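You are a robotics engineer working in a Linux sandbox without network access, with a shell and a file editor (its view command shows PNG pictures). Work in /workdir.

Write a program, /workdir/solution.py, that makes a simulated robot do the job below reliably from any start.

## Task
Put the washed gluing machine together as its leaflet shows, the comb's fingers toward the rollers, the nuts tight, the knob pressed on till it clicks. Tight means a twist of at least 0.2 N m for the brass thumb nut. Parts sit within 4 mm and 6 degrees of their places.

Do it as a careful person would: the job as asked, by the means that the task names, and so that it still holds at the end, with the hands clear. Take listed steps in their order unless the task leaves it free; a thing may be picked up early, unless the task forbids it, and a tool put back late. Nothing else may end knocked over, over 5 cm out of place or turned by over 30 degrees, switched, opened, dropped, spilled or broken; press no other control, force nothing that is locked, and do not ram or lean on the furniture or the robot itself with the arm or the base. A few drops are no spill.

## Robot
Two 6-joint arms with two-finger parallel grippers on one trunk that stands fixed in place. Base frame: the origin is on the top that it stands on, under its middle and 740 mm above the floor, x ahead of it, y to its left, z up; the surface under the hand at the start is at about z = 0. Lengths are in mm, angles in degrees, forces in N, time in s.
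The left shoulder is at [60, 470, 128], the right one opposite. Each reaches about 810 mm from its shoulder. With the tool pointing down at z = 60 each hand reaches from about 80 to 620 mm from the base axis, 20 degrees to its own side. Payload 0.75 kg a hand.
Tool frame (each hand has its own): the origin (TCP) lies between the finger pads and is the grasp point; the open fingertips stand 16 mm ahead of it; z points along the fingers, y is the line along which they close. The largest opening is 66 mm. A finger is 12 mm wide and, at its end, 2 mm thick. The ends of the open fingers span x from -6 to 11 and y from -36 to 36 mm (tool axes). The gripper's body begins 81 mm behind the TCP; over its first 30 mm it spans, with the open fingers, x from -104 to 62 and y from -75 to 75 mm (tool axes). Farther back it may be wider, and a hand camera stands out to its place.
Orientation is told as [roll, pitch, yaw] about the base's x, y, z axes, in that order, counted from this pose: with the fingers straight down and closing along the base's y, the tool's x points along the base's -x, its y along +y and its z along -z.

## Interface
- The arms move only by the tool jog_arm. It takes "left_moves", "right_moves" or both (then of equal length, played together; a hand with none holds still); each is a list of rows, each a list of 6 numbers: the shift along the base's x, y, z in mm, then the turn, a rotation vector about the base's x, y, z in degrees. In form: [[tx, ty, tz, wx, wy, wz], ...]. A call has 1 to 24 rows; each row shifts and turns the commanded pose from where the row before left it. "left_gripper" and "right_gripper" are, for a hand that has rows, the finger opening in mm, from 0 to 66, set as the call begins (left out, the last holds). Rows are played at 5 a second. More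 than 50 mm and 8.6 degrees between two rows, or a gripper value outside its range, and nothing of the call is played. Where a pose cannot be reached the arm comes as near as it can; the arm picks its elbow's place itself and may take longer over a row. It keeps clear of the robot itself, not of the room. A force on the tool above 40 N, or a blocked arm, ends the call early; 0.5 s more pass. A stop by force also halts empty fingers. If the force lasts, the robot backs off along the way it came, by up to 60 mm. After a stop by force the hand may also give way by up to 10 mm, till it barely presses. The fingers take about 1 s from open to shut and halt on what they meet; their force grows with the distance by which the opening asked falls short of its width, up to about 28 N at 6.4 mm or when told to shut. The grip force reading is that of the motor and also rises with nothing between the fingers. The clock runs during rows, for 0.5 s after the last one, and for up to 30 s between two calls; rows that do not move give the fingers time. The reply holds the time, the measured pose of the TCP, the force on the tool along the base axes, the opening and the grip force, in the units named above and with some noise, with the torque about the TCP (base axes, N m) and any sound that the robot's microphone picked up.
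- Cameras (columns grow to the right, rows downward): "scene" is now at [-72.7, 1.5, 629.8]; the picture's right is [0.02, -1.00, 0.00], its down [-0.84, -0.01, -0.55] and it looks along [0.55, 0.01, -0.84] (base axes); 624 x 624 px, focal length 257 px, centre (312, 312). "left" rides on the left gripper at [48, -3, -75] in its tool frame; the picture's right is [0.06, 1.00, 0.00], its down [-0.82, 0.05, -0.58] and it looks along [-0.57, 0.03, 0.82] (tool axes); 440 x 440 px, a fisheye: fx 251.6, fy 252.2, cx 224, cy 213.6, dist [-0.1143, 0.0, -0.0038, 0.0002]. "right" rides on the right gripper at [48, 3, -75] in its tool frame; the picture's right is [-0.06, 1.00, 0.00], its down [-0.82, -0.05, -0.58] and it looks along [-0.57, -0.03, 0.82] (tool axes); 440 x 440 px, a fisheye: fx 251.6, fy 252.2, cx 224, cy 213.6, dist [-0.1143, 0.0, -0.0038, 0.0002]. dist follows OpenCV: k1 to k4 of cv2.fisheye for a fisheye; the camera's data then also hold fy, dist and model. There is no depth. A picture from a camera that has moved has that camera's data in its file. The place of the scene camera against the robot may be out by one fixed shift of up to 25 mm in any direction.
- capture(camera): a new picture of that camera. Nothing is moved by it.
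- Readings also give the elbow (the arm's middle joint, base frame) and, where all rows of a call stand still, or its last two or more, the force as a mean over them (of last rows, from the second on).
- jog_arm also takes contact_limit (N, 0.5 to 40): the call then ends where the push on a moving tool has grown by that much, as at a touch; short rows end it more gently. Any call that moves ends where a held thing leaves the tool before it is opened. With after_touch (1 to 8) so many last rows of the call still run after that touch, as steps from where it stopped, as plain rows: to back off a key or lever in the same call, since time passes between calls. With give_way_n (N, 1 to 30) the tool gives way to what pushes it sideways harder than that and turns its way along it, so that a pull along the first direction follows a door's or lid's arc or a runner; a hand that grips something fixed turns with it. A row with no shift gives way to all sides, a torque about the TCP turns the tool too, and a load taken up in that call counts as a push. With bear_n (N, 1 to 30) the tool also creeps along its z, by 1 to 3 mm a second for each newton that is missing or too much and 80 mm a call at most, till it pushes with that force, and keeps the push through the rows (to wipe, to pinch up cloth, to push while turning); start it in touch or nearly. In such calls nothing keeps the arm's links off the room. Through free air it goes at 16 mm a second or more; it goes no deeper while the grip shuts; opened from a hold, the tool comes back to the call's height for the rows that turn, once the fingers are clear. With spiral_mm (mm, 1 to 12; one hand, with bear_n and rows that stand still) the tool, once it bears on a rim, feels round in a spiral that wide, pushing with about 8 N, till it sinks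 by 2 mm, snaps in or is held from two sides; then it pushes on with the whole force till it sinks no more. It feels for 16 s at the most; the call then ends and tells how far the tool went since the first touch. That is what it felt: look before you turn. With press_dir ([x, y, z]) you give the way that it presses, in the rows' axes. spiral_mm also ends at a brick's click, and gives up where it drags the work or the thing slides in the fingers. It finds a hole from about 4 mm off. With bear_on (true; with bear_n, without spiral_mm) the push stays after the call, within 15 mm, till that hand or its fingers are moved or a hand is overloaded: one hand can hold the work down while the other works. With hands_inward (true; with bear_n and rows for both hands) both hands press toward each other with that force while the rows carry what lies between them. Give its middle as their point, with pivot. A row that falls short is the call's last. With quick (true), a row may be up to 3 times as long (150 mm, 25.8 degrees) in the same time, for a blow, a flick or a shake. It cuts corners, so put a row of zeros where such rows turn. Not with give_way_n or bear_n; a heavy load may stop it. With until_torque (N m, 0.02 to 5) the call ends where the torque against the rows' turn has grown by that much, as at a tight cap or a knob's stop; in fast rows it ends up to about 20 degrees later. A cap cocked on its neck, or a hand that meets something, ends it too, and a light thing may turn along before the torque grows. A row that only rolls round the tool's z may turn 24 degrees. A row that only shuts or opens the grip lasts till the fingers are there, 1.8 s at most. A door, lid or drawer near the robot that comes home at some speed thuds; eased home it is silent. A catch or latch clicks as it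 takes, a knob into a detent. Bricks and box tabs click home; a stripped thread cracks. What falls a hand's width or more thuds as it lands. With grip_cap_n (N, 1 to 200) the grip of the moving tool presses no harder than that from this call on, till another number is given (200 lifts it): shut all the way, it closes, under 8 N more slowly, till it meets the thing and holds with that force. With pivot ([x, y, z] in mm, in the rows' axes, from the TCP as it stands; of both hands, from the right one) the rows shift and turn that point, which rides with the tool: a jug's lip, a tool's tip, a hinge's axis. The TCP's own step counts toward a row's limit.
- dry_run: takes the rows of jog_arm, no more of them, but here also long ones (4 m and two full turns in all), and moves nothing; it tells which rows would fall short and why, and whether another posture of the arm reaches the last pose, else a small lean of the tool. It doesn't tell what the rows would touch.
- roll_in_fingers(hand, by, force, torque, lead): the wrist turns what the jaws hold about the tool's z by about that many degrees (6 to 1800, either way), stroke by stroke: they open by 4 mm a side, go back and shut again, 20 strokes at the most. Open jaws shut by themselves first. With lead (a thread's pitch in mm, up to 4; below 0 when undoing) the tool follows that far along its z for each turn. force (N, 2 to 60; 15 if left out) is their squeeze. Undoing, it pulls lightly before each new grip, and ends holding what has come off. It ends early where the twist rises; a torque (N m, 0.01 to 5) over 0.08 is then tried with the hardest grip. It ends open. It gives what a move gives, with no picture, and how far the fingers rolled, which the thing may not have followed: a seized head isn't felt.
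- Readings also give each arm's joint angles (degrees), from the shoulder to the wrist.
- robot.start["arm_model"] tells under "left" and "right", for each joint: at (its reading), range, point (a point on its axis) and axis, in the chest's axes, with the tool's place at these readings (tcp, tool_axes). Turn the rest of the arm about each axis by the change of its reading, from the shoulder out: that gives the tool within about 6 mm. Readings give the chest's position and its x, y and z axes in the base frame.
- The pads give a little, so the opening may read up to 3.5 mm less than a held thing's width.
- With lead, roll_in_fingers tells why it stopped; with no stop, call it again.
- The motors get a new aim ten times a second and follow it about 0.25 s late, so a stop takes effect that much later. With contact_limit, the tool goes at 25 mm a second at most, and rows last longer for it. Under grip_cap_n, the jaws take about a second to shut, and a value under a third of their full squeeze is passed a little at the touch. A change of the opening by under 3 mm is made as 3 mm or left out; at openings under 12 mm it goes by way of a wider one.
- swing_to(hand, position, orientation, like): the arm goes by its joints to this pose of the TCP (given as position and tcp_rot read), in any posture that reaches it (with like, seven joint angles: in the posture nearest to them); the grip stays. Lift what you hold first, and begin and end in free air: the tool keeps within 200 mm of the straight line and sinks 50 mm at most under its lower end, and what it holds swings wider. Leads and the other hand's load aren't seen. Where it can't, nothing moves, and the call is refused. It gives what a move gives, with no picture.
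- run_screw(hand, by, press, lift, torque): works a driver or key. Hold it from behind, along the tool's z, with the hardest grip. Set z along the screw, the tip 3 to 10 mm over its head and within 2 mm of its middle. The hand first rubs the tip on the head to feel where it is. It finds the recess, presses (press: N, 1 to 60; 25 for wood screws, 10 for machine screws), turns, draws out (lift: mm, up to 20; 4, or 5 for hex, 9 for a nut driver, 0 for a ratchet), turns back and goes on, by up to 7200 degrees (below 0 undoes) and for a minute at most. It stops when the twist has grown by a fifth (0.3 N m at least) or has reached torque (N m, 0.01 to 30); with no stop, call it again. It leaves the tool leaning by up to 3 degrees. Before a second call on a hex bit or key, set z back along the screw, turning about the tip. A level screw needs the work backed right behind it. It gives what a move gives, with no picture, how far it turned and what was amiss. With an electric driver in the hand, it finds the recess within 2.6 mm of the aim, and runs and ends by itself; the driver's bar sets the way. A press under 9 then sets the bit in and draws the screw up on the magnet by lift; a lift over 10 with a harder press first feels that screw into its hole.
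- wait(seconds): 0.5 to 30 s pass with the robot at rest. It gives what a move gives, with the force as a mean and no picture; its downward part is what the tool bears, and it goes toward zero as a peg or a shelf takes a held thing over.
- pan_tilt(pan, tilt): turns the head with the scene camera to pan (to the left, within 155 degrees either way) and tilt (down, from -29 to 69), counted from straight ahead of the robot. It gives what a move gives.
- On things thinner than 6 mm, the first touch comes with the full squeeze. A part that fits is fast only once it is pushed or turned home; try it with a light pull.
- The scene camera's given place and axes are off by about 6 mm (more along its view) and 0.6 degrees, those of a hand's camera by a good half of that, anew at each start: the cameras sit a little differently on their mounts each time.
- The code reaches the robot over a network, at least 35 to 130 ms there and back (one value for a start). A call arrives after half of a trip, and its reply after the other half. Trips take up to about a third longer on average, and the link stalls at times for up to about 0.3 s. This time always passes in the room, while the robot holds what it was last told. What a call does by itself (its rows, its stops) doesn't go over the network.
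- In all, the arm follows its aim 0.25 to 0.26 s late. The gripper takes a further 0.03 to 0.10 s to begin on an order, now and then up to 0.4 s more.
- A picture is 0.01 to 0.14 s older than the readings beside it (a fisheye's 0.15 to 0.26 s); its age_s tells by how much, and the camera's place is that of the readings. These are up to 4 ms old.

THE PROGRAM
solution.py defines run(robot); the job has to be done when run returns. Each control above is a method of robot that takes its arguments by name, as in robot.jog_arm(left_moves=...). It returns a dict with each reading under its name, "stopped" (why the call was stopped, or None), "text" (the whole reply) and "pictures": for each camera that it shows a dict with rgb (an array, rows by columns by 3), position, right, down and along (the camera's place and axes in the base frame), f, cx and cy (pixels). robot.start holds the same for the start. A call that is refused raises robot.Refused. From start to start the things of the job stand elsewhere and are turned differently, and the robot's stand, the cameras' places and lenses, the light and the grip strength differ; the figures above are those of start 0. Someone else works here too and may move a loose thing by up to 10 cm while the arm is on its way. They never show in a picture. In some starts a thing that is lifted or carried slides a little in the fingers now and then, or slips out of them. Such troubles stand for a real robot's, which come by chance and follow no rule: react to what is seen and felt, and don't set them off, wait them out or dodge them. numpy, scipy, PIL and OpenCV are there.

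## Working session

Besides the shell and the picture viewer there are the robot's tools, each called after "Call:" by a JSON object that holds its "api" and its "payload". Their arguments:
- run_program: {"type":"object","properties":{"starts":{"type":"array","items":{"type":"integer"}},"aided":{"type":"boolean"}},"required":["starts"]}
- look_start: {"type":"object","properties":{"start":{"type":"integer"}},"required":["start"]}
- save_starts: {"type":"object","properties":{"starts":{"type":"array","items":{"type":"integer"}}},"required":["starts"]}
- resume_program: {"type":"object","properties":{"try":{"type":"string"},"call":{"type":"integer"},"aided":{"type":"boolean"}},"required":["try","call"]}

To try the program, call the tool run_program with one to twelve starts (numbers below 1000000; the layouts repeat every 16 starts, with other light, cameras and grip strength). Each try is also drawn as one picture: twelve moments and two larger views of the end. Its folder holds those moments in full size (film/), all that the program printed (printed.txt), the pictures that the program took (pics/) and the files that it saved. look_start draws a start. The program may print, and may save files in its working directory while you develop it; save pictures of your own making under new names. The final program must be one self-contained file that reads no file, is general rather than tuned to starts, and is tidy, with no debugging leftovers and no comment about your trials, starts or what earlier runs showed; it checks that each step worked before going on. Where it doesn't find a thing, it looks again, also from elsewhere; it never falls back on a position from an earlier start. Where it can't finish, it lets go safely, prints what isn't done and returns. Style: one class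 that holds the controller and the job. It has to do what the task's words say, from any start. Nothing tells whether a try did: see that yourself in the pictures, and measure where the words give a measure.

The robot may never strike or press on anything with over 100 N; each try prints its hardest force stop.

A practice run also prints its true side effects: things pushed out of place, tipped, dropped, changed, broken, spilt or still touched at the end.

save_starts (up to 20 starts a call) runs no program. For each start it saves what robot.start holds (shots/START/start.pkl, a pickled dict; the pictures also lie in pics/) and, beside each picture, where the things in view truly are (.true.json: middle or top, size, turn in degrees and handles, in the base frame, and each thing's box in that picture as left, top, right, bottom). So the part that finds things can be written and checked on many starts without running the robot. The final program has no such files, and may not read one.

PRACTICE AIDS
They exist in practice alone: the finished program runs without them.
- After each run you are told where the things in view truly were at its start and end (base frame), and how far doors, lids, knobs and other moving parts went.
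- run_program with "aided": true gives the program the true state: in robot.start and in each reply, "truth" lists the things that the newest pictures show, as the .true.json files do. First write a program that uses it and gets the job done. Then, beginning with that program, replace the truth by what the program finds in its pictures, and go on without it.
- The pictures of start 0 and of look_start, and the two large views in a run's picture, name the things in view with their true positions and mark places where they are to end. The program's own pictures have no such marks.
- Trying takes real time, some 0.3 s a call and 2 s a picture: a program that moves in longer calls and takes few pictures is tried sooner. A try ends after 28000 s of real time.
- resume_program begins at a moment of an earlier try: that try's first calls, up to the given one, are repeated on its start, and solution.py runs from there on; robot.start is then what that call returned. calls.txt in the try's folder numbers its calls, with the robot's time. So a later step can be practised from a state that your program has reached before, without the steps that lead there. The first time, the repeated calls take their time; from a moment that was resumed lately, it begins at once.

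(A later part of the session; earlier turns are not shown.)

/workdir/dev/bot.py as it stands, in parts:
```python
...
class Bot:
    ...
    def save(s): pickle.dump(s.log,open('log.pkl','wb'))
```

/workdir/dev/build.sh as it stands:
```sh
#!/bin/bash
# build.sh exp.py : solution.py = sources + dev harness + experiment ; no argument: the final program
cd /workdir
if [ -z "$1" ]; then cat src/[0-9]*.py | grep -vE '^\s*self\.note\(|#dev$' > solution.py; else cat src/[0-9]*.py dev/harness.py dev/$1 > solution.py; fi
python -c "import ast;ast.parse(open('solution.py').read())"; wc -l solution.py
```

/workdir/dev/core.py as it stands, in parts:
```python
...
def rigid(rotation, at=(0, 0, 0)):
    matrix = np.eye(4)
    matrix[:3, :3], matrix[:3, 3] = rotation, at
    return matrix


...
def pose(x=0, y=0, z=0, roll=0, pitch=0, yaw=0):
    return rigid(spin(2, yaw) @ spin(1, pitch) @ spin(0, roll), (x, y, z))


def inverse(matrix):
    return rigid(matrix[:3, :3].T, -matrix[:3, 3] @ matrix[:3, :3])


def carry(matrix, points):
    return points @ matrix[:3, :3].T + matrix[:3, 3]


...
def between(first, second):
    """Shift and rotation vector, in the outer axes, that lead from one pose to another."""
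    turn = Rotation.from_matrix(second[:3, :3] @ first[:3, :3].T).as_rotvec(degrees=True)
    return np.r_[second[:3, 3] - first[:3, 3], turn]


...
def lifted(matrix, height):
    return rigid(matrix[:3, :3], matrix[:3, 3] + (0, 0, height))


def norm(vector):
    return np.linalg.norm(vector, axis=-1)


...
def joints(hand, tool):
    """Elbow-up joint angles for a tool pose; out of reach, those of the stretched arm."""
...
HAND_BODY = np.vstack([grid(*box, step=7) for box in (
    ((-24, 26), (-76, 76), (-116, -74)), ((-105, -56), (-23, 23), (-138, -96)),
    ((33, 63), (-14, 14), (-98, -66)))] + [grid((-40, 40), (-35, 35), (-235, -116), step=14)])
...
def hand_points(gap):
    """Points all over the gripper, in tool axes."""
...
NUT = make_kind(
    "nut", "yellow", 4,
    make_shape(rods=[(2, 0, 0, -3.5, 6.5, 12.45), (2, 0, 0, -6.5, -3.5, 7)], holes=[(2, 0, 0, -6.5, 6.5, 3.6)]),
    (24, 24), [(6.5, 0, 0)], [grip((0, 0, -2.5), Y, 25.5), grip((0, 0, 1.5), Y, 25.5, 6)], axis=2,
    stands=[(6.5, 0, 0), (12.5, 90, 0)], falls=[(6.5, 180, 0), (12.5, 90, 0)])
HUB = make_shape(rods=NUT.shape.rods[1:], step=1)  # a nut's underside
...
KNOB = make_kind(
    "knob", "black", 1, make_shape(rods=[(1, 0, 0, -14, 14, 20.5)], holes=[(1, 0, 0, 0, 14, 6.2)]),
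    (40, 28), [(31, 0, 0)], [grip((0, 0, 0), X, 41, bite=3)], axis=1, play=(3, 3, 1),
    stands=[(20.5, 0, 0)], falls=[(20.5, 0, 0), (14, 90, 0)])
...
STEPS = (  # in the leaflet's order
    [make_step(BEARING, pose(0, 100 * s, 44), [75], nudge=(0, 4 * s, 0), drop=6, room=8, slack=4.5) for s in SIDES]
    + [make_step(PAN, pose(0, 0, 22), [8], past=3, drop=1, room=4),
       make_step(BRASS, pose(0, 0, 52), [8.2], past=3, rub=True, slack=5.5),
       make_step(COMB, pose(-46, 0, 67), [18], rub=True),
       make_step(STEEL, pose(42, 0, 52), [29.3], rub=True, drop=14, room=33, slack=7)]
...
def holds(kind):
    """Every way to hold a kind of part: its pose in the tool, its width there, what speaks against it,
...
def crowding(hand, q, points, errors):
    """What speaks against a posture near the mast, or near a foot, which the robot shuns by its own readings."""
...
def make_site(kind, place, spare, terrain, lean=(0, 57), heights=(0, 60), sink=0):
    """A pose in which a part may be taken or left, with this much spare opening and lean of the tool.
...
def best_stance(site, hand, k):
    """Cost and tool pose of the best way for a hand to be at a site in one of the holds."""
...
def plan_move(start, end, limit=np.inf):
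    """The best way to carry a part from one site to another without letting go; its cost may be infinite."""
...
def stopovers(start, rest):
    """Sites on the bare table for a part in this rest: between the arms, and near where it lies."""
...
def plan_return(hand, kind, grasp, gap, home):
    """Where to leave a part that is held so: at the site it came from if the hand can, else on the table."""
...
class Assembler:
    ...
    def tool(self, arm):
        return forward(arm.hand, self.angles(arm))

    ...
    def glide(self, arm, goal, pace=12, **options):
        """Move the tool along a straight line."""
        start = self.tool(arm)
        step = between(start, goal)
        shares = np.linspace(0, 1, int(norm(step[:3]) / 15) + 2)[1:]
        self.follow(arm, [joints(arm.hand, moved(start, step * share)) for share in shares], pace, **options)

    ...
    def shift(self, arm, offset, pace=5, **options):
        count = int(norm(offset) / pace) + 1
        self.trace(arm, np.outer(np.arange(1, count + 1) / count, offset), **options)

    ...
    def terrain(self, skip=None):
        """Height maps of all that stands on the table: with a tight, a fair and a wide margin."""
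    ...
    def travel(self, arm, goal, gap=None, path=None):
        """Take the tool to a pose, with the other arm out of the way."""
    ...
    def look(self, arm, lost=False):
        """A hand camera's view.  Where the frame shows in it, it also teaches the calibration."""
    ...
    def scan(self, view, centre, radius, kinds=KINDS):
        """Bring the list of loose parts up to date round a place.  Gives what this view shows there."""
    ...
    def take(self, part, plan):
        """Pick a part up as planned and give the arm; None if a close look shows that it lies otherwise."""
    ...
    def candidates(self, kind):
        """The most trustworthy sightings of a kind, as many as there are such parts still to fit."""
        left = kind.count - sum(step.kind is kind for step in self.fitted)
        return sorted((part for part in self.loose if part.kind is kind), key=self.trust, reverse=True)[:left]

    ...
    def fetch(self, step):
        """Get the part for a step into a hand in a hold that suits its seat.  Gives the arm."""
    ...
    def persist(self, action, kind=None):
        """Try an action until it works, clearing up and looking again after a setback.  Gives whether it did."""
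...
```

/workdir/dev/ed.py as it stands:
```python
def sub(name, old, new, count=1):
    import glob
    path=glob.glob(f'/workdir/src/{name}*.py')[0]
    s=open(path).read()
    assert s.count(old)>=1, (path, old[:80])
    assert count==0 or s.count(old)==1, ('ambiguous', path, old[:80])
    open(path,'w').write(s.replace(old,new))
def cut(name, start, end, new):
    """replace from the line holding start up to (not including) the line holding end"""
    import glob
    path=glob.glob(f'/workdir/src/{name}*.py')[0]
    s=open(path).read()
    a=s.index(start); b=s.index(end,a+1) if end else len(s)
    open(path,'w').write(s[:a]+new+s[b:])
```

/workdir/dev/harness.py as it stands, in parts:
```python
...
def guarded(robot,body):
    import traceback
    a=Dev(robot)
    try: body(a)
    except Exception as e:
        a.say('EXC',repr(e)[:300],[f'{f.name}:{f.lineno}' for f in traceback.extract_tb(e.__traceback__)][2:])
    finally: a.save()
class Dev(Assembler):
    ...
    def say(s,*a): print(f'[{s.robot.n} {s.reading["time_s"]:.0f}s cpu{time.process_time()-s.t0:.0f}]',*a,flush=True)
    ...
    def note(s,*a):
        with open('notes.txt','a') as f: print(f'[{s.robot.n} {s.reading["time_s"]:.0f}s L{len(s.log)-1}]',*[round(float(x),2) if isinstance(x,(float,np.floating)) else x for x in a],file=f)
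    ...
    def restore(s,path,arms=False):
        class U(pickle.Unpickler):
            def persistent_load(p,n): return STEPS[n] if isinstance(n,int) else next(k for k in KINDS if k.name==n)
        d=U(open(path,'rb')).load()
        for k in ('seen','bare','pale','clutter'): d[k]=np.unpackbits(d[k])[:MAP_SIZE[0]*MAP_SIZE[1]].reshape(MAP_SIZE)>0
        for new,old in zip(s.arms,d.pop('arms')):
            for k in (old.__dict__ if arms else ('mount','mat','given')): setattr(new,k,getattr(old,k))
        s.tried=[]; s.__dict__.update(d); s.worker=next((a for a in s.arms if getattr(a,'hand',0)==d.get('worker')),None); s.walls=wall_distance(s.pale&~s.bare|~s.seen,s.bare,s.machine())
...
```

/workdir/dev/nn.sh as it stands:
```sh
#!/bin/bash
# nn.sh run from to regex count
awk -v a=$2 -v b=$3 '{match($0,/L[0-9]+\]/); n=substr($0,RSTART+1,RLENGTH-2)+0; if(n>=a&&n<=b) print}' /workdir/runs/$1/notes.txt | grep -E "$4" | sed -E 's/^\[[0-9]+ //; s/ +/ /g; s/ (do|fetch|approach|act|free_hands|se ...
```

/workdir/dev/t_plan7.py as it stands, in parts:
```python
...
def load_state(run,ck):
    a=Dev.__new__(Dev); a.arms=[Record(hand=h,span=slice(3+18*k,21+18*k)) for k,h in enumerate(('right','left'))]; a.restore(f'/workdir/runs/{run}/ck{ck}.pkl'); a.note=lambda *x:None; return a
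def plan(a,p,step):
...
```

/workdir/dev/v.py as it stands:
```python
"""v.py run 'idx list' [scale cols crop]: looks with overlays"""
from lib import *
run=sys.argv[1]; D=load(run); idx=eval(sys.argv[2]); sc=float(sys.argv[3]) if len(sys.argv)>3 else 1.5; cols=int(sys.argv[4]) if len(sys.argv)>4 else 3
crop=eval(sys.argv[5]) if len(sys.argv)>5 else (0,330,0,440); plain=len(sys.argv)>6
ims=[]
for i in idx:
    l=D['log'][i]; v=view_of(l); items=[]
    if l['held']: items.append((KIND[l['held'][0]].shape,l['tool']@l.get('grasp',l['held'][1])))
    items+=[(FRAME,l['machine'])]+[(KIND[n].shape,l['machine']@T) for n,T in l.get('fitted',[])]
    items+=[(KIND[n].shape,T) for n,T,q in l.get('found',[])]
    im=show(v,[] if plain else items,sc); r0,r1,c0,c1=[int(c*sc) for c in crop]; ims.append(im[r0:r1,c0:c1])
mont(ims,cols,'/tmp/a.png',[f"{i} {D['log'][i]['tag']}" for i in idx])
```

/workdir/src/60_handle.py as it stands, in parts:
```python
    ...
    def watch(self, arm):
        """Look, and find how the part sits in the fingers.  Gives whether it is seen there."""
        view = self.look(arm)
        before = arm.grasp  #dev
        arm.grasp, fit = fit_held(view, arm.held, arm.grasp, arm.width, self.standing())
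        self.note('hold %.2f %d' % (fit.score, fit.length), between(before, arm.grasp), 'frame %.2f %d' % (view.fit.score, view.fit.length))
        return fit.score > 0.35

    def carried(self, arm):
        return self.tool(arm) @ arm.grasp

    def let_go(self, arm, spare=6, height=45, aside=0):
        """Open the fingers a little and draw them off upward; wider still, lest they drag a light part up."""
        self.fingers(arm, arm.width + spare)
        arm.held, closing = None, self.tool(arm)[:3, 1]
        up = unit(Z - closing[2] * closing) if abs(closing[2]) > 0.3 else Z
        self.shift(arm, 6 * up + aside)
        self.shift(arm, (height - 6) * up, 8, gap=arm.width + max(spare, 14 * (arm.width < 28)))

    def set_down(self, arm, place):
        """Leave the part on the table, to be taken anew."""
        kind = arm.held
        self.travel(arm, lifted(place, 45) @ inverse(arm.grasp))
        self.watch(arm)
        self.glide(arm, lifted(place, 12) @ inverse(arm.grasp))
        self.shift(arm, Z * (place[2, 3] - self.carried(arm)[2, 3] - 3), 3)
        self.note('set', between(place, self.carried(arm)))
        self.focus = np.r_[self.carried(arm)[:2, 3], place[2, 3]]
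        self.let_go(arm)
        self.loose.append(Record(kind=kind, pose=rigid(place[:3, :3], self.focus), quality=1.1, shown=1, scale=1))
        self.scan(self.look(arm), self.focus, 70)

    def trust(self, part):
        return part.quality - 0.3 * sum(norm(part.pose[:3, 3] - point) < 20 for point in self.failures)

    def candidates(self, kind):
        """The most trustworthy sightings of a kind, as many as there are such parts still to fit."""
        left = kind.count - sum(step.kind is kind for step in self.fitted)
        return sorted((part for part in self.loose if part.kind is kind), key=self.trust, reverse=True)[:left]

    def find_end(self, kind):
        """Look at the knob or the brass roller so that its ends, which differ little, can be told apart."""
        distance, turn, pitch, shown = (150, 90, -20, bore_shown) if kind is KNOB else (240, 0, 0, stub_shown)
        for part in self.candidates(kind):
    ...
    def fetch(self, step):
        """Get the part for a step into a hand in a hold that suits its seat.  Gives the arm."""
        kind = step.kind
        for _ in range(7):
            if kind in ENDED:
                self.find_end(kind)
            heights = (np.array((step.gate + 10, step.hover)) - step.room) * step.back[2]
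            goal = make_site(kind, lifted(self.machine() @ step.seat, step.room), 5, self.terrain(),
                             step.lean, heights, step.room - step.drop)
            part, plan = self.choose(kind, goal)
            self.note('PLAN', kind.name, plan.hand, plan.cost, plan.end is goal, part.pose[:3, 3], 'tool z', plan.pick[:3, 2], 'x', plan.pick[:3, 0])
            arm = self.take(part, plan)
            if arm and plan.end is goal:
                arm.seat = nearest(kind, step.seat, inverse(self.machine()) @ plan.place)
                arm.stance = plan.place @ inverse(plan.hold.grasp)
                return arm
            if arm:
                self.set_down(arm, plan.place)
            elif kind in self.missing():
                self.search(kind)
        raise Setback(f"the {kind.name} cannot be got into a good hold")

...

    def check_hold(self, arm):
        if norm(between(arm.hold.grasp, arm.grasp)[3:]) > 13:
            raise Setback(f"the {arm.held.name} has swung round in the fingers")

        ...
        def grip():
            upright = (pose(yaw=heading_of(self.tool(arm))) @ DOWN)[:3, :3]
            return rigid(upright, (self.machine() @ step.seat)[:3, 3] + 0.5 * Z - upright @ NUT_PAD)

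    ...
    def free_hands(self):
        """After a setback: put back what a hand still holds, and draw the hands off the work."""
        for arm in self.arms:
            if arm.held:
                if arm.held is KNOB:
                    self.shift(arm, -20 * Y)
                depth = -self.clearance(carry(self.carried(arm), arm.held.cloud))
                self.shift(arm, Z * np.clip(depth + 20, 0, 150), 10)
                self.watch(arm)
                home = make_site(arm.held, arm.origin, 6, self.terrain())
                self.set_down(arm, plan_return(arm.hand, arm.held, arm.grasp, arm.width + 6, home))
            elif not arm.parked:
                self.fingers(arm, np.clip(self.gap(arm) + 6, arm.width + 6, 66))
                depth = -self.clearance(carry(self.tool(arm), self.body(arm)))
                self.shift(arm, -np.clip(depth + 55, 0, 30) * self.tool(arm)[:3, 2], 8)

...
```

```bash
cd /workdir; rm -rf src_bak12; cp -r src src_bak12; cd dev; cat ed.py; cat > /tmp/e.py <<'E'
from ed import *
sub('20','''    (24, 24), [(6.5, 0, 0)], [grip((0, 0, -2.5), Y, 25.5), grip((0, 0, 1.5), Y, 25.5, 6)], axis=2,
''','''    (24, 24), [(6.5, 0, 0)], [grip((0, 0, 1.5), Y, 25.5, 8 - 2 * bite, bite) for bite in (4, 2.8, 0.5)], axis=2,
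''')
cut('60','    def set_down(self, arm, place):','    def trust(self, part):','''    def set_down(self, arm, place):
        """Leave the part on the table, to be taken anew."""
        kind = arm.held
        try:
            self.travel(arm, lifted(place, 45) @ inverse(arm.grasp))
            self.watch(arm)
            self.glide(arm, lifted(place, 12) @ inverse(arm.grasp))
            depth = min(self.carried(arm)[2, 3] - place[2, 3] + 3, carry(self.tool(arm), HAND_BODY)[:, 2].min())
            self.shift(arm, -depth * Z, 3, contact_limit=25, halts=("touch", "contact"))
        except Setback:
            self.tried.append(place @ inverse(arm.grasp))
            raise
        self.note('set', between(place, self.carried(arm)), self.reading[arm.hand + '_contact_force'])
        self.focus = np.r_[self.carried(arm)[:2, 3], place[2, 3]]
        self.let_go(arm)
        self.loose.append(Record(kind=kind, pose=rigid(place[:3, :3], self.focus), quality=1.1, shown=1, scale=1))
        self.scan(self.look(arm), self.focus, 70)

    def put_back(self, arm, place):
        """Leave the part in this pose if its hold allows that, else elsewhere on the table."""
        home = make_site(arm.held, place, 6, self.terrain())
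        self.set_down(arm, plan_return(arm.hand, arm.held, arm.grasp, arm.width + 6, home))

''')
sub('60','''                home = make_site(arm.held, arm.origin, 6, self.terrain())
                self.set_down(arm, plan_return(arm.hand, arm.held, arm.grasp, arm.width + 6, home))
''','''                self.put_back(arm, arm.origin)
''')
sub('60','''                self.set_down(arm, plan.place)
''','''                (self.put_back if self.swung(arm) else self.set_down)(arm, plan.place)
''')
sub('60','''    def check_hold(self, arm):
        if norm(between(arm.hold.grasp, arm.grasp)[3:]) > 13:
''','''    def swung(self, arm):
        return norm(between(arm.hold.grasp, arm.grasp)[3:]) > 13

    def check_hold(self, arm):
        if self.swung(arm):
''')
E
PYTHONPATH=. python /tmp/e.py; grep -h "STOP" ../runs/0[45]*/notes.txt | sed -E 's/^\[[^]]*\] //; s/[0-9]+/N/g' | sort | uniq -c | sort -rn | head; sed -n '/def set_down/,/def candidates/p' ../src/60_handle.py
```

```text
def sub(name, old, new, count=1):
    import glob
    path=glob.glob(f'/workdir/src/{name}*.py')[0]
    s=open(path).read()
    assert s.count(old)>=1, (path, old[:80])
    assert count==0 or s.count(old)==1, ('ambiguous', path, old[:80])
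    open(path,'w').write(s.replace(old,new))
def cut(name, start, end, new):
    """replace from the line holding start up to (not including) the line holding end"""
    import glob
    path=glob.glob(f'/workdir/src/{name}*.py')[0]
    s=open(path).read()
    a=s.index(start); b=s.index(end,a+1) if end else len(s)
    open(path,'w').write(s[:a]+new+s[b:])
     50 STOP stopped in row N (right hand): the held thing left the tool; the commanded pose is now the
     48 STOP stopped in row N (right hand): it sank and bears again, or is held from two sides; the com
     32 STOP stopped in row N (left hand): the held thing left the tool; the commanded pose is now the 
     15 STOP stopped in row N (left hand): the force on the tool passed its limit at N N (the readings
      5 STOP stopped in row N (right hand): the held thing left the tool; the commanded pose is now th
      4 STOP stopped in row N (left hand): the force on the tool passed its limit at N N (the reading
      3 STOP stopped in row N (right hand): the force on the tool passed its limit at N N (the reading
      3 STOP stopped in row N (right hand): the arm was blocked (upper arm on something outside); the 
      2 STOP stopped in row N (right hand): the force on the tool passed its limit at N N (the readin
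      2 STOP stopped in row N (left hand): the held thing left the tool; the commanded pose is now the
    def set_down(self, arm, place):
        """Leave the part on the table, to be taken anew."""
        kind = arm.held
        try:
            self.travel(arm, lifted(place, 45) @ inverse(arm.grasp))
            self.watch(arm)
            self.glide(arm, lifted(place, 12) @ inverse(arm.grasp))
            depth = min(self.carried(arm)[2, 3] - place[2, 3] + 3, carry(self.tool(arm), HAND_BODY)[:, 2].min())
            self.shift(arm, -depth * Z, 3, contact_limit=25, halts=("touch", "contact"))
        except Setback:
            self.tried.append(place @ inverse(arm.grasp))
            raise
        self.note('set', between(place, self.carried(arm)), self.reading[arm.hand + '_contact_force'])
        self.focus = np.r_[self.carried(arm)[:2, 3], place[2, 3]]
        self.let_go(arm)
        self.loose.append(Record(kind=kind, pose=rigid(place[:3, :3], self.focus), quality=1.1, shown=1, scale=1))
        self.scan(self.look(arm), self.focus, 70)

    def put_back(self, arm, place):
        """Leave the part in this pose if its hold allows that, else elsewhere on the table."""
        home = make_site(arm.held, place, 6, self.terrain())
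        self.set_down(arm, plan_return(arm.hand, arm.held, arm.grasp, arm.width + 6, home))

    def trust(self, part):
        return part.quality - 0.3 * sum(norm(part.pose[:3, 3] - point) < 20 for point in self.failures)

    def candidates(self, kind):
```

```bash
cd /workdir; grep -h -o -E "stopped in row [0-9]+ \([a-z ]+\): [^;(]{10,70}" runs/*/notes.txt runs/*/printed.txt 2>/dev/null | sed -E 's/[0-9]+/N/g; s/\((left|right) hand\)//' | sort | uniq -c | sort -rn | head -20; grep -h -i -E "touch|contact" runs/0[0-2]*/printed.txt | cut -c1-200 | head -5
```

```text
    109 stopped in row N : the held thing left the tool
     92 stopped in row N : the force on the tool passed its limit at N N 
     55 stopped in row N : it sank and bears again, or is held from two sides
     24 stopped in row N : the arm was blocked 
      3 stopped in row N : the torque grew by the amount asked
      1 stopped in row N : the force on the tool changed by as much as was asked
left_contact_force: [-0.2, 0.5, -0.8]
right_contact_force: [-3.0, -4.0, -2.2]
[27 865s cpu3] None time_s: 865.1 | left_position: [321.1, 41.5, 143.2] | left_tcp_rot: [5.6, 1.3, -148.9] | left_contact_force: [0.1, -0.7, 1.4] | left_mean force: [0.46, -0.65, 1.79] | left_moment: 
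[29 946s cpu3] None time_s: 945.8 | left_position: [325.1, 38.8, 140.0] | left_tcp_rot: [1.0, 5.1, 152.6] | left_contact_force: [-1.7, 2.9, -0.1] | left_mean force: [-1.42, 2.69, -0.04] | left_moment:
[31 1023s cpu3] None time_s: 1022.6 | left_position: [324.1, 39.5, 145.4] | left_tcp_rot: [0.1, 5.5, 150.7] | left_contact_force: [-2.2, 3.7, -0.3] | left_mean force: [-1.58, 3.13, -0.38] | left_momen
```

```bash
cd /workdir/dev; cat > /tmp/e.py <<'E'
from ed import *
sub('60','halts=("touch", "contact"))','halts=("was asked",))')
E
PYTHONPATH=. python /tmp/e.py; time python t_plan7.py; cat > /tmp/t.py <<'E'
from t_plan7 import *
for run in ('044_start200','045_start208'):
    a=load_state(run,13)
    for xy in ((200,-280),(330,-330),(150,100)):
        for rest in NUT.falls:
            print(run,xy,rest[2,2].round(),plan(a,Record(kind=NUT,pose=pose(*xy,yaw=40)@rest,quality=1.5,shown=1,scale=1),STEPS[16]),flush=True)
print(len(holds(NUT)))
E
PYTHONPATH=. python /tmp/t.py
```

```text
Still running in the background as job /tmp/bash_jobs.1000/ca15ef43d46d (pid 4528).
```

```bash
cat /tmp/bash_jobs.1000/ca15ef43d46d/stdout /tmp/bash_jobs.1000/ca15ef43d46d/stderr; top -b -n1 | head -12
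```

```text
top - 01:37:25 up  4:22,  0 users,  load average: 1.03, 0.93, 0.86
Tasks: 82 total, 2 running, 80 sleep, 0 d-sleep, 0 stopped, 0 zombie
%Cpu(s): 50.0 us,  5.0 sy,  0.0 ni, 45.0 id,  0.0 wa,  0.0 hi,  0.0 si,  0.0 st 
MiB Mem :   3984.7 total,   3513.3 free,    496.1 used,    198.5 buff/cache     
MiB Swap:      0.0 total,      0.0 free,      0.0 used.   3488.6 avail Mem 

  PID USER      PR  NI    VIRT    RES    SHR S  %CPU  %MEM     TIME+ COMMAND
 4532 agent     20   0  575188 190988  48120 R  99.3   4.7   9:43.82 python3.13
   43 root      39  19       0      0      0 S   5.0   0.0   0:06.08 khugepaged
    1 root      10 -10   65832  13432   9952 S   0.0   0.3   1:53.95 process_a+
    2 root      20   0       0      0      0 S   0.0   0.0   0:00.00 kthreadd
    3 root      20   0       0      0      0 S   0.0   0.0   0:00.00 pool_work+
```

```bash
cat /tmp/bash_jobs.1000/ca15ef43d46d/stdout /tmp/bash_jobs.1000/ca15ef43d46d/stderr
```

```text
044_start200 bearing [ 202.55 -402.68    7.74] ['NONE 467s', 'r 185 False tilt36 cr8 15s']
044_start203 bearing [ 146.76 -344.37    7.86] ['r 16 False tilt27 cr0 54s', 'r 31 False tilt27 cr0 10s']
044_start206 nut [ 149.79 -356.90    6.15] ['r 22 False tilt18 cr0 3s', 'r 21 False tilt18 cr0 2s']
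045_start212 bearing [ 118.05 -323.69    7.66] ['r 182 False tilt54 cr5 28s', 'r 23 True tilt36 cr10 0s']
045_start213 bearing [ 151.73 -366.28    7.51] ['r 183 False tilt45 cr7 27s', 'r 26 True tilt45 cr7 10s']
044_start200 0 [(116, 'NONE 4s'), (122, 'NONE 4s'), (128, 'r 68 False tilt45 cr28 3s'), (136, 'r 41 False tilt18 cr21 3s')]
044_start200 60 [(116, 'NONE 6s'), (122, 'NONE 6s'), (128, 'r 69 False tilt45 cr28 3s'), (136, 'r 44 False tilt27 cr20 4s')]
044_start206 0 [(116, 'NONE 5s'), (122, 'r 56 False tilt27 cr26 3s'), (128, 'r 39 False tilt18 cr18 3s'), (136, 'r 23 False tilt18 cr2 3s')]
044_start206 60 [(116, 'NONE 5s'), (122, 'r 57 False tilt27 cr26 4s'), (128, 'r 40 False tilt18 cr18 4s'), (136, 'r 23 False tilt18 cr2 3s')]
045_start208 0 [(116, 'r 53 False tilt27 cr27 3s'), (122, 'r 41 False tilt27 cr16 3s'), (128, 'r 29 False tilt27 cr5 3s'), (136, 'r 20 False tilt18 cr0 2s')]
045_start208 60 [(116, 'r 54 False tilt27 cr27 3s'), (122, 'r 41 False tilt27 cr15 4s'), (128, 'r 29 False tilt27 cr5 3s'), (136, 'r 24 False tilt27 cr0 3s')]

real	11m46.324s
user	11m44.756s
sys	0m0.992s
Traceback (most recent call last):
  File "/tmp/t.py", line 1, in <module>
    from t_plan7 import *
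  File "/workdir/dev/t_plan7.py", line 1, in <module>
    from lib import *
  File "/workdir/dev/lib.py", line 6, in <module>
    from core import *
  File "/workdir/dev/core.py", line 12, in <module>
    import cv2
ModuleNotFoundError: No module named 'cv2'
```

```bash
cd /workdir/dev; cp /tmp/t.py t_tmp.py; timeout 500 python t_tmp.py
```

```text
044_start200 (200, -280) -1.0 r 184 False tilt45 cr0 4s
044_start200 (200, -280) 0.0 r 36 False tilt45 cr0 3s
044_start200 (330, -330) -1.0 r 184 False tilt45 cr0 4s
044_start200 (330, -330) 0.0 r 36 False tilt45 cr0 3s
044_start200 (150, 100) -1.0 NONE 8s
044_start200 (150, 100) 0.0 NONE 6s
045_start208 (200, -280) -1.0 r 184 False tilt45 cr0 4s
045_start208 (200, -280) 0.0 r 41 False tilt45 cr0 4s
045_start208 (330, -330) -1.0 r 184 False tilt45 cr0 4s
045_start208 (330, -330) 0.0 r 36 False tilt45 cr0 4s
045_start208 (150, 100) -1.0 l 184 False tilt45 cr0 5s
045_start208 (150, 100) 0.0 l 1 False tilt9 cr0 18s
240
```

```bash
cd /workdir/dev; cat > t_e.py <<'E'
from ed import *
sub('20','(4, 2.8, 0.5)','(4, 2.4, 0.5)')
E
python t_e.py; timeout 500 python t_tmp.py
cat > e_flip.py <<'E'
def body(a):
    S=int(os.getcwd().split('start')[-1]); rng=np.random.default_rng(S)
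    a.persist(a.get_bearings); base=a.candidates; step=STEPS[13]
    for rep in range(7):
        if a.reading['time_s']>1400: break
        a.tag='nut'; a.fallen=set(); a.note('=====',rep)
        mine=base(NUT)
        if not mine: break
        target=mine[rng.integers(len(mine))]; others=[p.pose[:3,3].copy() for p in mine if p is not target]
        a.candidates=lambda k: sorted((p for p in a.loose if p.kind is k and all(norm(p.pose[:3,3]-o)>15 for o in others)),key=a.trust,reverse=True)[:1]
        def flip():
            for k in range(4):
                part=a.candidates(NUT)[0]
                if part.pose[2,2]<-.9: return
                rest=NUT.falls[0] if abs(part.pose[2,2])<.5 else NUT.falls[1]
                start=make_site(NUT,part.pose,12,a.terrain(part))
                plans=sorted((plan_move(start,s) for s in itertools.islice(stopovers(start,rest),36)),key=lambda p:p.cost)
                if rest is NUT.falls[1]:
                    ends=list(stopovers(start,NUT.falls[0]))
                    plans=[p for p in plans if p.cost<np.inf and any(plan_move(p.end,e).cost<np.inf for e in ends)] or plans
                plan=plans[0]; plan.spare=12
                if plan.cost==np.inf: return
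                a.note('PLAN','nut',plan.hand,plan.cost,False,part.pose[:3,3],'tool z',plan.pick[:3,2],'x',plan.pick[:3,0])
                arm=a.take(part,plan); a.fallen.add('nut')
                if arm: a.check_hold(arm); a.set_down(arm,plan.place)
        a.persist(flip,NUT); a.note('FLIPPED',np.array([p.pose[2,2] for p in a.candidates(NUT)]))
        def act():
            arm=a.fetch(step); a.check_hold(arm); a.note('HELD',len(a.log)-1)
            a.put_back(arm,arm.origin)
        ok=a.persist(act,NUT); a.note('RESULT',ok); a.save()
        if not ok: break
    a.say('wall',int(time.time()-a.w0))
def run(robot): guarded(robot,body)
E
./build.sh e_flip.py
```

```text
044_start200 (200, -280) -1.0 r 181 False tilt45 cr0 4s
044_start200 (200, -280) 0.0 r 36 False tilt45 cr0 3s
044_start200 (330, -330) -1.0 r 181 False tilt45 cr0 3s
044_start200 (330, -330) 0.0 r 36 False tilt45 cr0 3s
044_start200 (150, 100) -1.0 NONE 7s
044_start200 (150, 100) 0.0 NONE 6s
045_start208 (200, -280) -1.0 r 181 False tilt45 cr0 3s
045_start208 (200, -280) 0.0 r 41 False tilt45 cr0 3s
045_start208 (330, -330) -1.0 r 181 False tilt45 cr0 3s
045_start208 (330, -330) 0.0 r 36 False tilt45 cr0 3s
045_start208 (150, 100) -1.0 l 181 False tilt45 cr0 3s
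045_start208 (150, 100) 0.0 l 1 False tilt9 cr0 10s
240
2264 solution.py
```

Call:
{"api": "run_program", "payload": {"starts": [236,203,22,23,28,26], "aided": true}}

```text
start 236: the program ran to its end; ended at 1700 s after 689 calls; force stops 0; side effects: none; picture: runs/052_start236/film.png
truly, at the start (base frame, mm): 
truly, at the end (base frame, mm): 
[54 179s cpu77] complete [200.00 -51.00]
Setback: no nut is seen within reach.
Setback: no nut is seen within reach.
Setback: no nut is seen within reach.
[689 1700s cpu612] wall 1810

start 203: the program ran to its end; ended at 1291 s after 552 calls; force stops 0; side effects: none; picture: runs/052_start203/film.png
truly, at the start (base frame, mm): glue pan middle [441.0, -44.0, 14.0], turned 92.0 degrees; bronze half bearing middle [305.0, -264.0, 8.0], turned 111.0 degrees; white spacer block middle [235.0, -444.0, 21.0], turned 75.0 degrees; bronze half bearing middle [223.0, -347.0, 8.0], turned -74.0 degrees; black cap bar middle [191.0, -58.0, 6.0], turned -26.0 degrees; bronze half bearing middle [289.0, -364.0, 8.0], turned -155.0 degrees; white spacer block middle [471.0, -400.0, 21.0], turned 135.0 degrees; bronze half bearing middle [149.0, -344.0, 8.0], turned -86.0 degrees; black cap bar middle [408.0, -494.0, 6.0], turned -149.0 degrees; brass glue roller middle [160.0, 172.0, 38.0], turned -164.0 degrees; rubber feed roller middle [224.0, 199.0, 28.0], turned -164.0 degrees; steel metering roller middle [282.0, 216.0, 27.0], turned -164.0 degrees; pick-off comb middle [499.0, 183.0, 11.0], turned -93.0 degrees; brass thumb nut middle [116.0, -133.0, 7.0], turned 25.0 degrees; brass thumb nut middle [537.0, -439.0, 7.0], turned 9.0 degrees; brass thumb nut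 middle [487.0, -157.0, 7.0], turned 22.0 degrees
truly, at the end (base frame, mm): glue pan middle [441.0, -44.0, 14.0], turned 92.0 degrees; bronze half bearing middle [303.0, -276.0, 8.0], turned 66.0 degrees; white spacer block middle [235.0, -444.0, 21.0], turned 75.0 degrees; bronze half bearing middle [223.0, -347.0, 8.0], turned -74.0 degrees; black cap bar middle [191.0, -58.0, 6.0], turned -26.0 degrees; bronze half bearing middle [289.0, -364.0, 8.0], turned -155.0 degrees; white spacer block middle [471.0, -400.0, 21.0], turned 135.0 degrees; bronze half bearing middle [149.0, -344.0, 8.0], turned -86.0 degrees; black cap bar middle [408.0, -494.0, 6.0], turned -149.0 degrees; brass glue roller middle [160.0, 172.0, 38.0], turned -164.0 degrees; rubber feed roller middle [224.0, 199.0, 28.0], turned -164.0 degrees; steel metering roller middle [282.0, 216.0, 27.0], turned -164.0 degrees; pick-off comb middle [499.0, 183.0, 11.0], turned -93.0 degrees; brass thumb nut middle [116.0, -133.0, 7.0], turned 25.0 degrees; brass thumb nut middle [133.0, -49.0, 7.0], turned 46.0 degrees; brass thumb nut middle [100.0, -89.0, 7.0], turned -179.0 degrees
[53 171s cpu73] complete [300.00 -51.00]
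Setback: the nut slipped out of the right hand.
[552 1291s cpu296] wall 1259

start 22: the program ran to its end; ended at 1530 s after 643 calls; force stops 0; side effects: none; picture: runs/052_start22/film.png
truly, at the start (base frame, mm): 
truly, at the end (base frame, mm): 
[55 172s cpu75] complete [300.00   2.00]
Setback: no free way for the left arm.
Setback: the nut slipped out of the right hand.
Setback: the fingers did not close on the nut.
[643 1530s cpu396] wall 1546

start 23: the program ran to its end; ended at 1507 s after 640 calls; force stops 0; side effects: none; picture: runs/052_start23/film.png
truly, at the start (base frame, mm): 
truly, at the end (base frame, mm): 
[60 193s cpu78] stee:2 [294.00 -49.00]
Setback: the nut cannot be got into a good hold.
[640 1507s cpu386] wall 1513

start 28: the program ran to its end; ended at 499 s after 139 calls; force stops 0; side effects: gl nut1 is still touched; picture: runs/052_start28/film.png
truly, at the start (base frame, mm): 
truly, at the end (base frame, mm): 
[56 196s cpu87] complete [200.00 -51.00]
Setback: no nut is seen within reach.
Setback: no nut is seen within reach.
Setback: no nut is seen within reach.
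Setback: the right arm was halted: it would meet the robot's body.
Setback: the right arm was halted: it would meet the robot's body.
Setback: the right arm was halted: it would meet the robot's body.
Setback: the right arm was halted: it would meet the robot's body.
Setback: the right arm was halted: it would meet the robot's body.
Setback: the right arm was halted: it would meet the robot's body.
Setback: the right arm was halted: it would meet the robot's body.
[139 499s cpu264] wall 679

start 26: the program ran to its end; ended at 1426 s after 597 calls; force stops 0; side effects: none; picture: runs/052_start26/film.png
truly, at the start (base frame, mm): 
truly, at the end (base frame, mm): 
[58 177s cpu77] complete [ 298.00 -148.00]
Setback: the nut slipped out of the right hand.
Setback: the nut slipped out of the left hand.
Setback: the nut slipped out of the right hand.
[597 1426s cpu385] wall 1447
```

```bash
cd /workdir/runs; for r in 052_*; do echo == $r $(grep -E "FLIPPED|RESULT" $r/notes.txt | sed -E 's/^\[[0-9]+ [0-9]+s //; s/FLIPPED//; s/RESULT//' | tr '\n' ' '); done; cd ../dev; ./nn.sh 052_start28 20 70 "." 60 200
```

```text
== 052_start203 L29] [-1.00] L41] True L52] [-1.00] L67] True L67] [-1.00] L82] True L87] [-0.01] L97] True L102] [-0.01] L112] True L117] [-0.01] L127] True L133] [-0.05] L144] True
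== 052_start22 L35] [-1.00] L57] True L66] [-0.00] L76] True L81] [-0.00] L91] True L101] [-1.00] L117] True L127] [-1.00] L142] True L152] [-1.00] L172] True
== 052_start23 L36] [-1.00] L70] True L80] [-1.00] L101] True L111] [-1.00] L133] True L144] [-1.00] L160] True L165] [0.03] L175] True
== 052_start236 L29] [0.04] L41] True L52] [-1.00] L67] True L77] [-1.00] L92] True L97] [-0.01] L107] True L112] [-0.00] L130] True L135] [0.00] L152] True L157] [0.01] L198] True
== 052_start26 L31] [-1.00] L52] True L62] [-1.00] L82] True L90] [-1.00] L121] True L126] [-0.00] L136] True L142] [-1.00] L158] True
== 052_start28 L25] [1.00] L54] False
196s L25] CENSUS bea(42,-244,1.6) bea(77,-80,1.6) beav(175,-267,1.6) beav(250,-374,1.7) bra(44,201,1.5) cap(240,-456,1.6) cap(305,-275,1.7) com(293,232,1.7) kno(314,-194,1.3) nut(48,-348,1.7) nut(358,
196s L25] ===== 0
196s L25] FLIPPED [1.00]
196s L25] SETBACK no nut is seen within reach
214s L26] SETBACK no nut is seen within reach
226s L27] SETBACK no nut is seen within reach
447s L52] PLAN nut right 53.34 False [ 47.61 -346.92 6.52] tool z [ 0.18 -0.68 -0.71] x [ 0.18 -0.68 0.71]
484s L53] scan [array([ 1.18, -0.38, -0.68, 0.20, -0.30, 0.00])]
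484s L53] refit 0.72 [ 0.04 -0.11 -0.27 0.04 -0.38 -0.01]
490s L53] line_up 1 [ 0.22 0.41 -0.21] [-0.09 0.65 0.48]
490s L54] refit 0.62 [ 0.07 -0.54 -1.05 0.28 -0.00 0.07]
492s L54] miss [ 0.35 0.20 -1.27 0.13 0.36 0.59]
493s L54] gap 24.3 30.1
494s L54] TEXT [-0.14 -6.22 -2.60 -0.08 9.08 -0.49] ["right hand out of reach, approached as far as the arm can: row 3 (row 3: the arm would meet the robot's body; short by 3.0 mm and 0.0 degrees)"]
494s L54] SETBACK the right arm was halted: it would meet the robot's body
495s L54] TEXT [-0.00 -3.68 -0.76 0.02 4.34 -0.17] ["right hand out of reach, approached as far as the arm can: row 1 (row 1: the arm would meet the robot's body; short by 10.0 mm and 0.0 degrees)"]
495s L54] SETBACK the right arm was halted: it would meet the robot's body shift:1335 trace:1330 play:2224 play:1295
496s L54] TEXT [ 0.00 -3.60 -0.80 0.02 4.40 -0.17] ["right hand out of reach, approached as far as the arm can: row 1 (row 1: the arm would meet the robot's body; short by 10.0 mm and 0.0 degrees)"]
496s L54] SETBACK the right arm was halted: it would meet the robot's body shift:1335 trace:1330 play:2224 play:1295
497s L54] TEXT [ 0.00 -3.60 -0.80 0.02 4.40 -0.17] ["right hand out of reach, approached as far as the arm can: row 1 (row 1: the arm would meet the robot's body; short by 10.0 mm and 0.0 degrees)"]
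497s L54] SETBACK the right arm was halted: it would meet the robot's body shift:1335 trace:1330 play:2224 play:1295
498s L54] TEXT [ 0.00 -3.60 -0.80 0.02 4.40 -0.17] ["right hand out of reach, approached as far as the arm can: row 1 (row 1: the arm would meet the robot's body; short by 9.0 mm and 0.0 degrees)"]
498s L54] SETBACK the right arm was halted: it would meet the robot's body shift:1335 trace:1330 play:2224 play:1295
498s L54] TEXT [ 0.00 -3.60 -0.80 0.02 4.40 -0.17] ["right hand out of reach, approached as far as the arm can: row 1 (row 1: the arm would meet the robot's body; short by 10.0 mm and 0.0 degrees)"]
498s L54] SETBACK the right arm was halted: it would meet the robot's body shift:1335 trace:1330 play:2224 play:1295
499s L54] TEXT [ 0.00 -3.60 -0.80 0.02 4.40 -0.17] ["right hand out of reach, approached as far as the arm can: row 1 (row 1: the arm would meet the robot's body; short by 10.0 mm and 0.0 degrees)"]
499s L54] SETBACK the right arm was halted: it would meet the robot's body shift:1335 trace:1330 play:2224 play:1295
499s L54] RESULT False
```

```bash
cd /workdir/dev; cat > t_tmp.py <<'E'
import re,glob,math
rows=[]
for f in glob.glob('/workdir/runs/0[3-5]*/notes.txt'):
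    S=int(f.split('start')[1].split('/')[0])
    for l in open(f):
        if 'CENSUS' in l:
            for n,x,y in re.findall(r'(\w+)\((-?\d+),(-?\d+),',l):
                r=min(math.hypot(int(x)-60,int(y)+470),math.hypot(int(x)-60,int(y)-470)); m=math.hypot(int(x),int(y))
                if r<145 or m<95: rows.append((S%16,S,n,x,y,round(r),round(m)))
            break
for r in sorted(set(rows)): print(r)
E
python t_tmp.py | awk '{k=$1 $2 $3} k!=p{print} {p=k}' | head -80; ls ../cache | tr '\n' ' '
```

```text
(5, 5, 'beav', '152', '-365', 140, 395)
(5, 69, 'beav', '153', '-367', 139, 398)
(5, 85, 'beav', '152', '-367', 138, 397)
(5, 213, 'beav', '153', '-365', 140, 396)
(5, 229, 'beav', '152', '-367', 138, 397)
(7, 7, 'bea', '190', '-415', 141, 456)
(7, 23, 'bea', '189', '-413', 141, 454)
(7, 71, 'bea', '187', '-414', 139, 454)
(7, 87, 'bea', '187', '-414', 139, 454)
(7, 215, 'bea', '190', '-415', 141, 456)
(7, 231, 'bea', '189', '-415', 140, 456)
(12, 12, 'nut', '48', '-348', 123, 351)
(12, 28, 'nut', '48', '-348', 123, 351)
(12, 76, 'nut', '49', '-348', 122, 351)
(12, 204, 'nut', '49', '-348', 122, 351)
(12, 220, 'nut', '48', '-348', 123, 351)
(12, 236, 'nut', '48', '-347', 124, 350)
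(13, 45, 'spa', '135', '-351', 141, 376)
(13, 61, 'spa', '135', '-351', 141, 376)
(13, 77, 'spa', '136', '-352', 140, 377)
(13, 93, 'spa', '135', '-351', 141, 376)
(13, 205, 'spa', '134', '-351', 140, 376)
(13, 237, 'spa', '134', '-351', 140, 376)
(14, 14, 'nut', '150', '-357', 144, 387)
(14, 78, 'nut', '150', '-358', 144, 388)
10.pkl 1007.pkl 104.pkl 12.pkl 14.pkl 15.pkl 19.pkl 2.pkl 200.pkl 201.pkl 202.pkl 203.pkl 204.pkl 205.pkl 206.pkl 207.pkl 208.pkl 209.pkl 210.pkl 211.pkl 212.pkl 213.pkl 214.pkl 215.pkl 216.pkl 219.pkl 22.pkl 220.pkl 222.pkl 223.pkl 228.pkl 229.pkl 23.pkl 230.pkl 231.pkl 233.pkl 234.pkl 236.pkl 237.pkl 240.pkl 241.pkl 242.pkl 26.pkl 28.pkl 3.pkl 32.pkl 35.pkl 40.pkl 42.pkl 45.pkl 48.pkl 49.pkl 5.pkl 50.pkl 51.pkl 52.pkl 56.pkl 58.pkl 61.pkl 69.pkl 7.pkl 70.pkl 71.pkl 72.pkl 73.pkl 74.pkl 75.pkl 76.pkl 77.pkl 78.pkl 79.pkl 81.pkl 82.pkl 83.pkl 84.pkl 85.pkl 86.pkl 87.pkl 88.pkl 89.pkl 90.pkl 91.pkl 93.pkl halts.pkl 
```

```bash
cd /workdir/dev; cat > t_foot.py <<'E'
from t_plan7 import *
def state(S):
    a=Dev.__new__(Dev); a.arms=[Record(hand=h,span=slice(3+18*k,21+18*k)) for k,h in enumerate(('right','left'))]; a.restore(f'/workdir/cache/{S}.pkl'); a.note=lambda *x:None; return a
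if __name__=='__main__':
  for S in (28,236,204,220,76):
    a=state(S); p=min(a.loose,key=lambda p:norm(p.pose[:2,3]-(48,-348)))
    a.loose=[x for x in a.loose if x.kind in (NUT,KNOB)]; a.clutter[:]=0
    site=make_site(NUT,p.pose,12,a.terrain(p)); rows=[]
    for k,h in enumerate(holds(NUT)):
        c,T=best_stance(site,'right',k)
        if c<np.inf:
            q=joints('right',T); rows.append((c+h.cost,h.cost,math.degrees(math.acos(-T[2,2])),T[2,0],crowding('right',q,hand_points(37.5),site.terrain.errors['right']),*q))
    print(S,p.pose[:3,3],a.errors[3:9]); print(np.array(sorted(rows))[:12:2])
E
python t_foot.py; python v.py 052_start28 "[26,53,54]" 1.2 3 "(0,440,0,440)"
```

```text
28 [  48.12 -347.74    6.47] [ 0.35 -0.09 -0.18 -1.44  0.12 -1.18]
[]
236 [  48.50 -347.67    6.51] [ 0.36 -0.01 -0.18 -1.43  0.19 -1.16]
[]
204 [  48.65 -347.72    6.53] [ 0.31 -0.05 -0.21 -1.39  0.23 -1.36]
[]
220 [  47.59 -347.57    6.46] [ 0.36 -0.01 -0.36 -1.39  0.36 -0.94]
[]
76 [  48.65 -348.05    6.55] [ 0.40  0.08 -0.40 -1.49  0.35 -1.33]
[]
```

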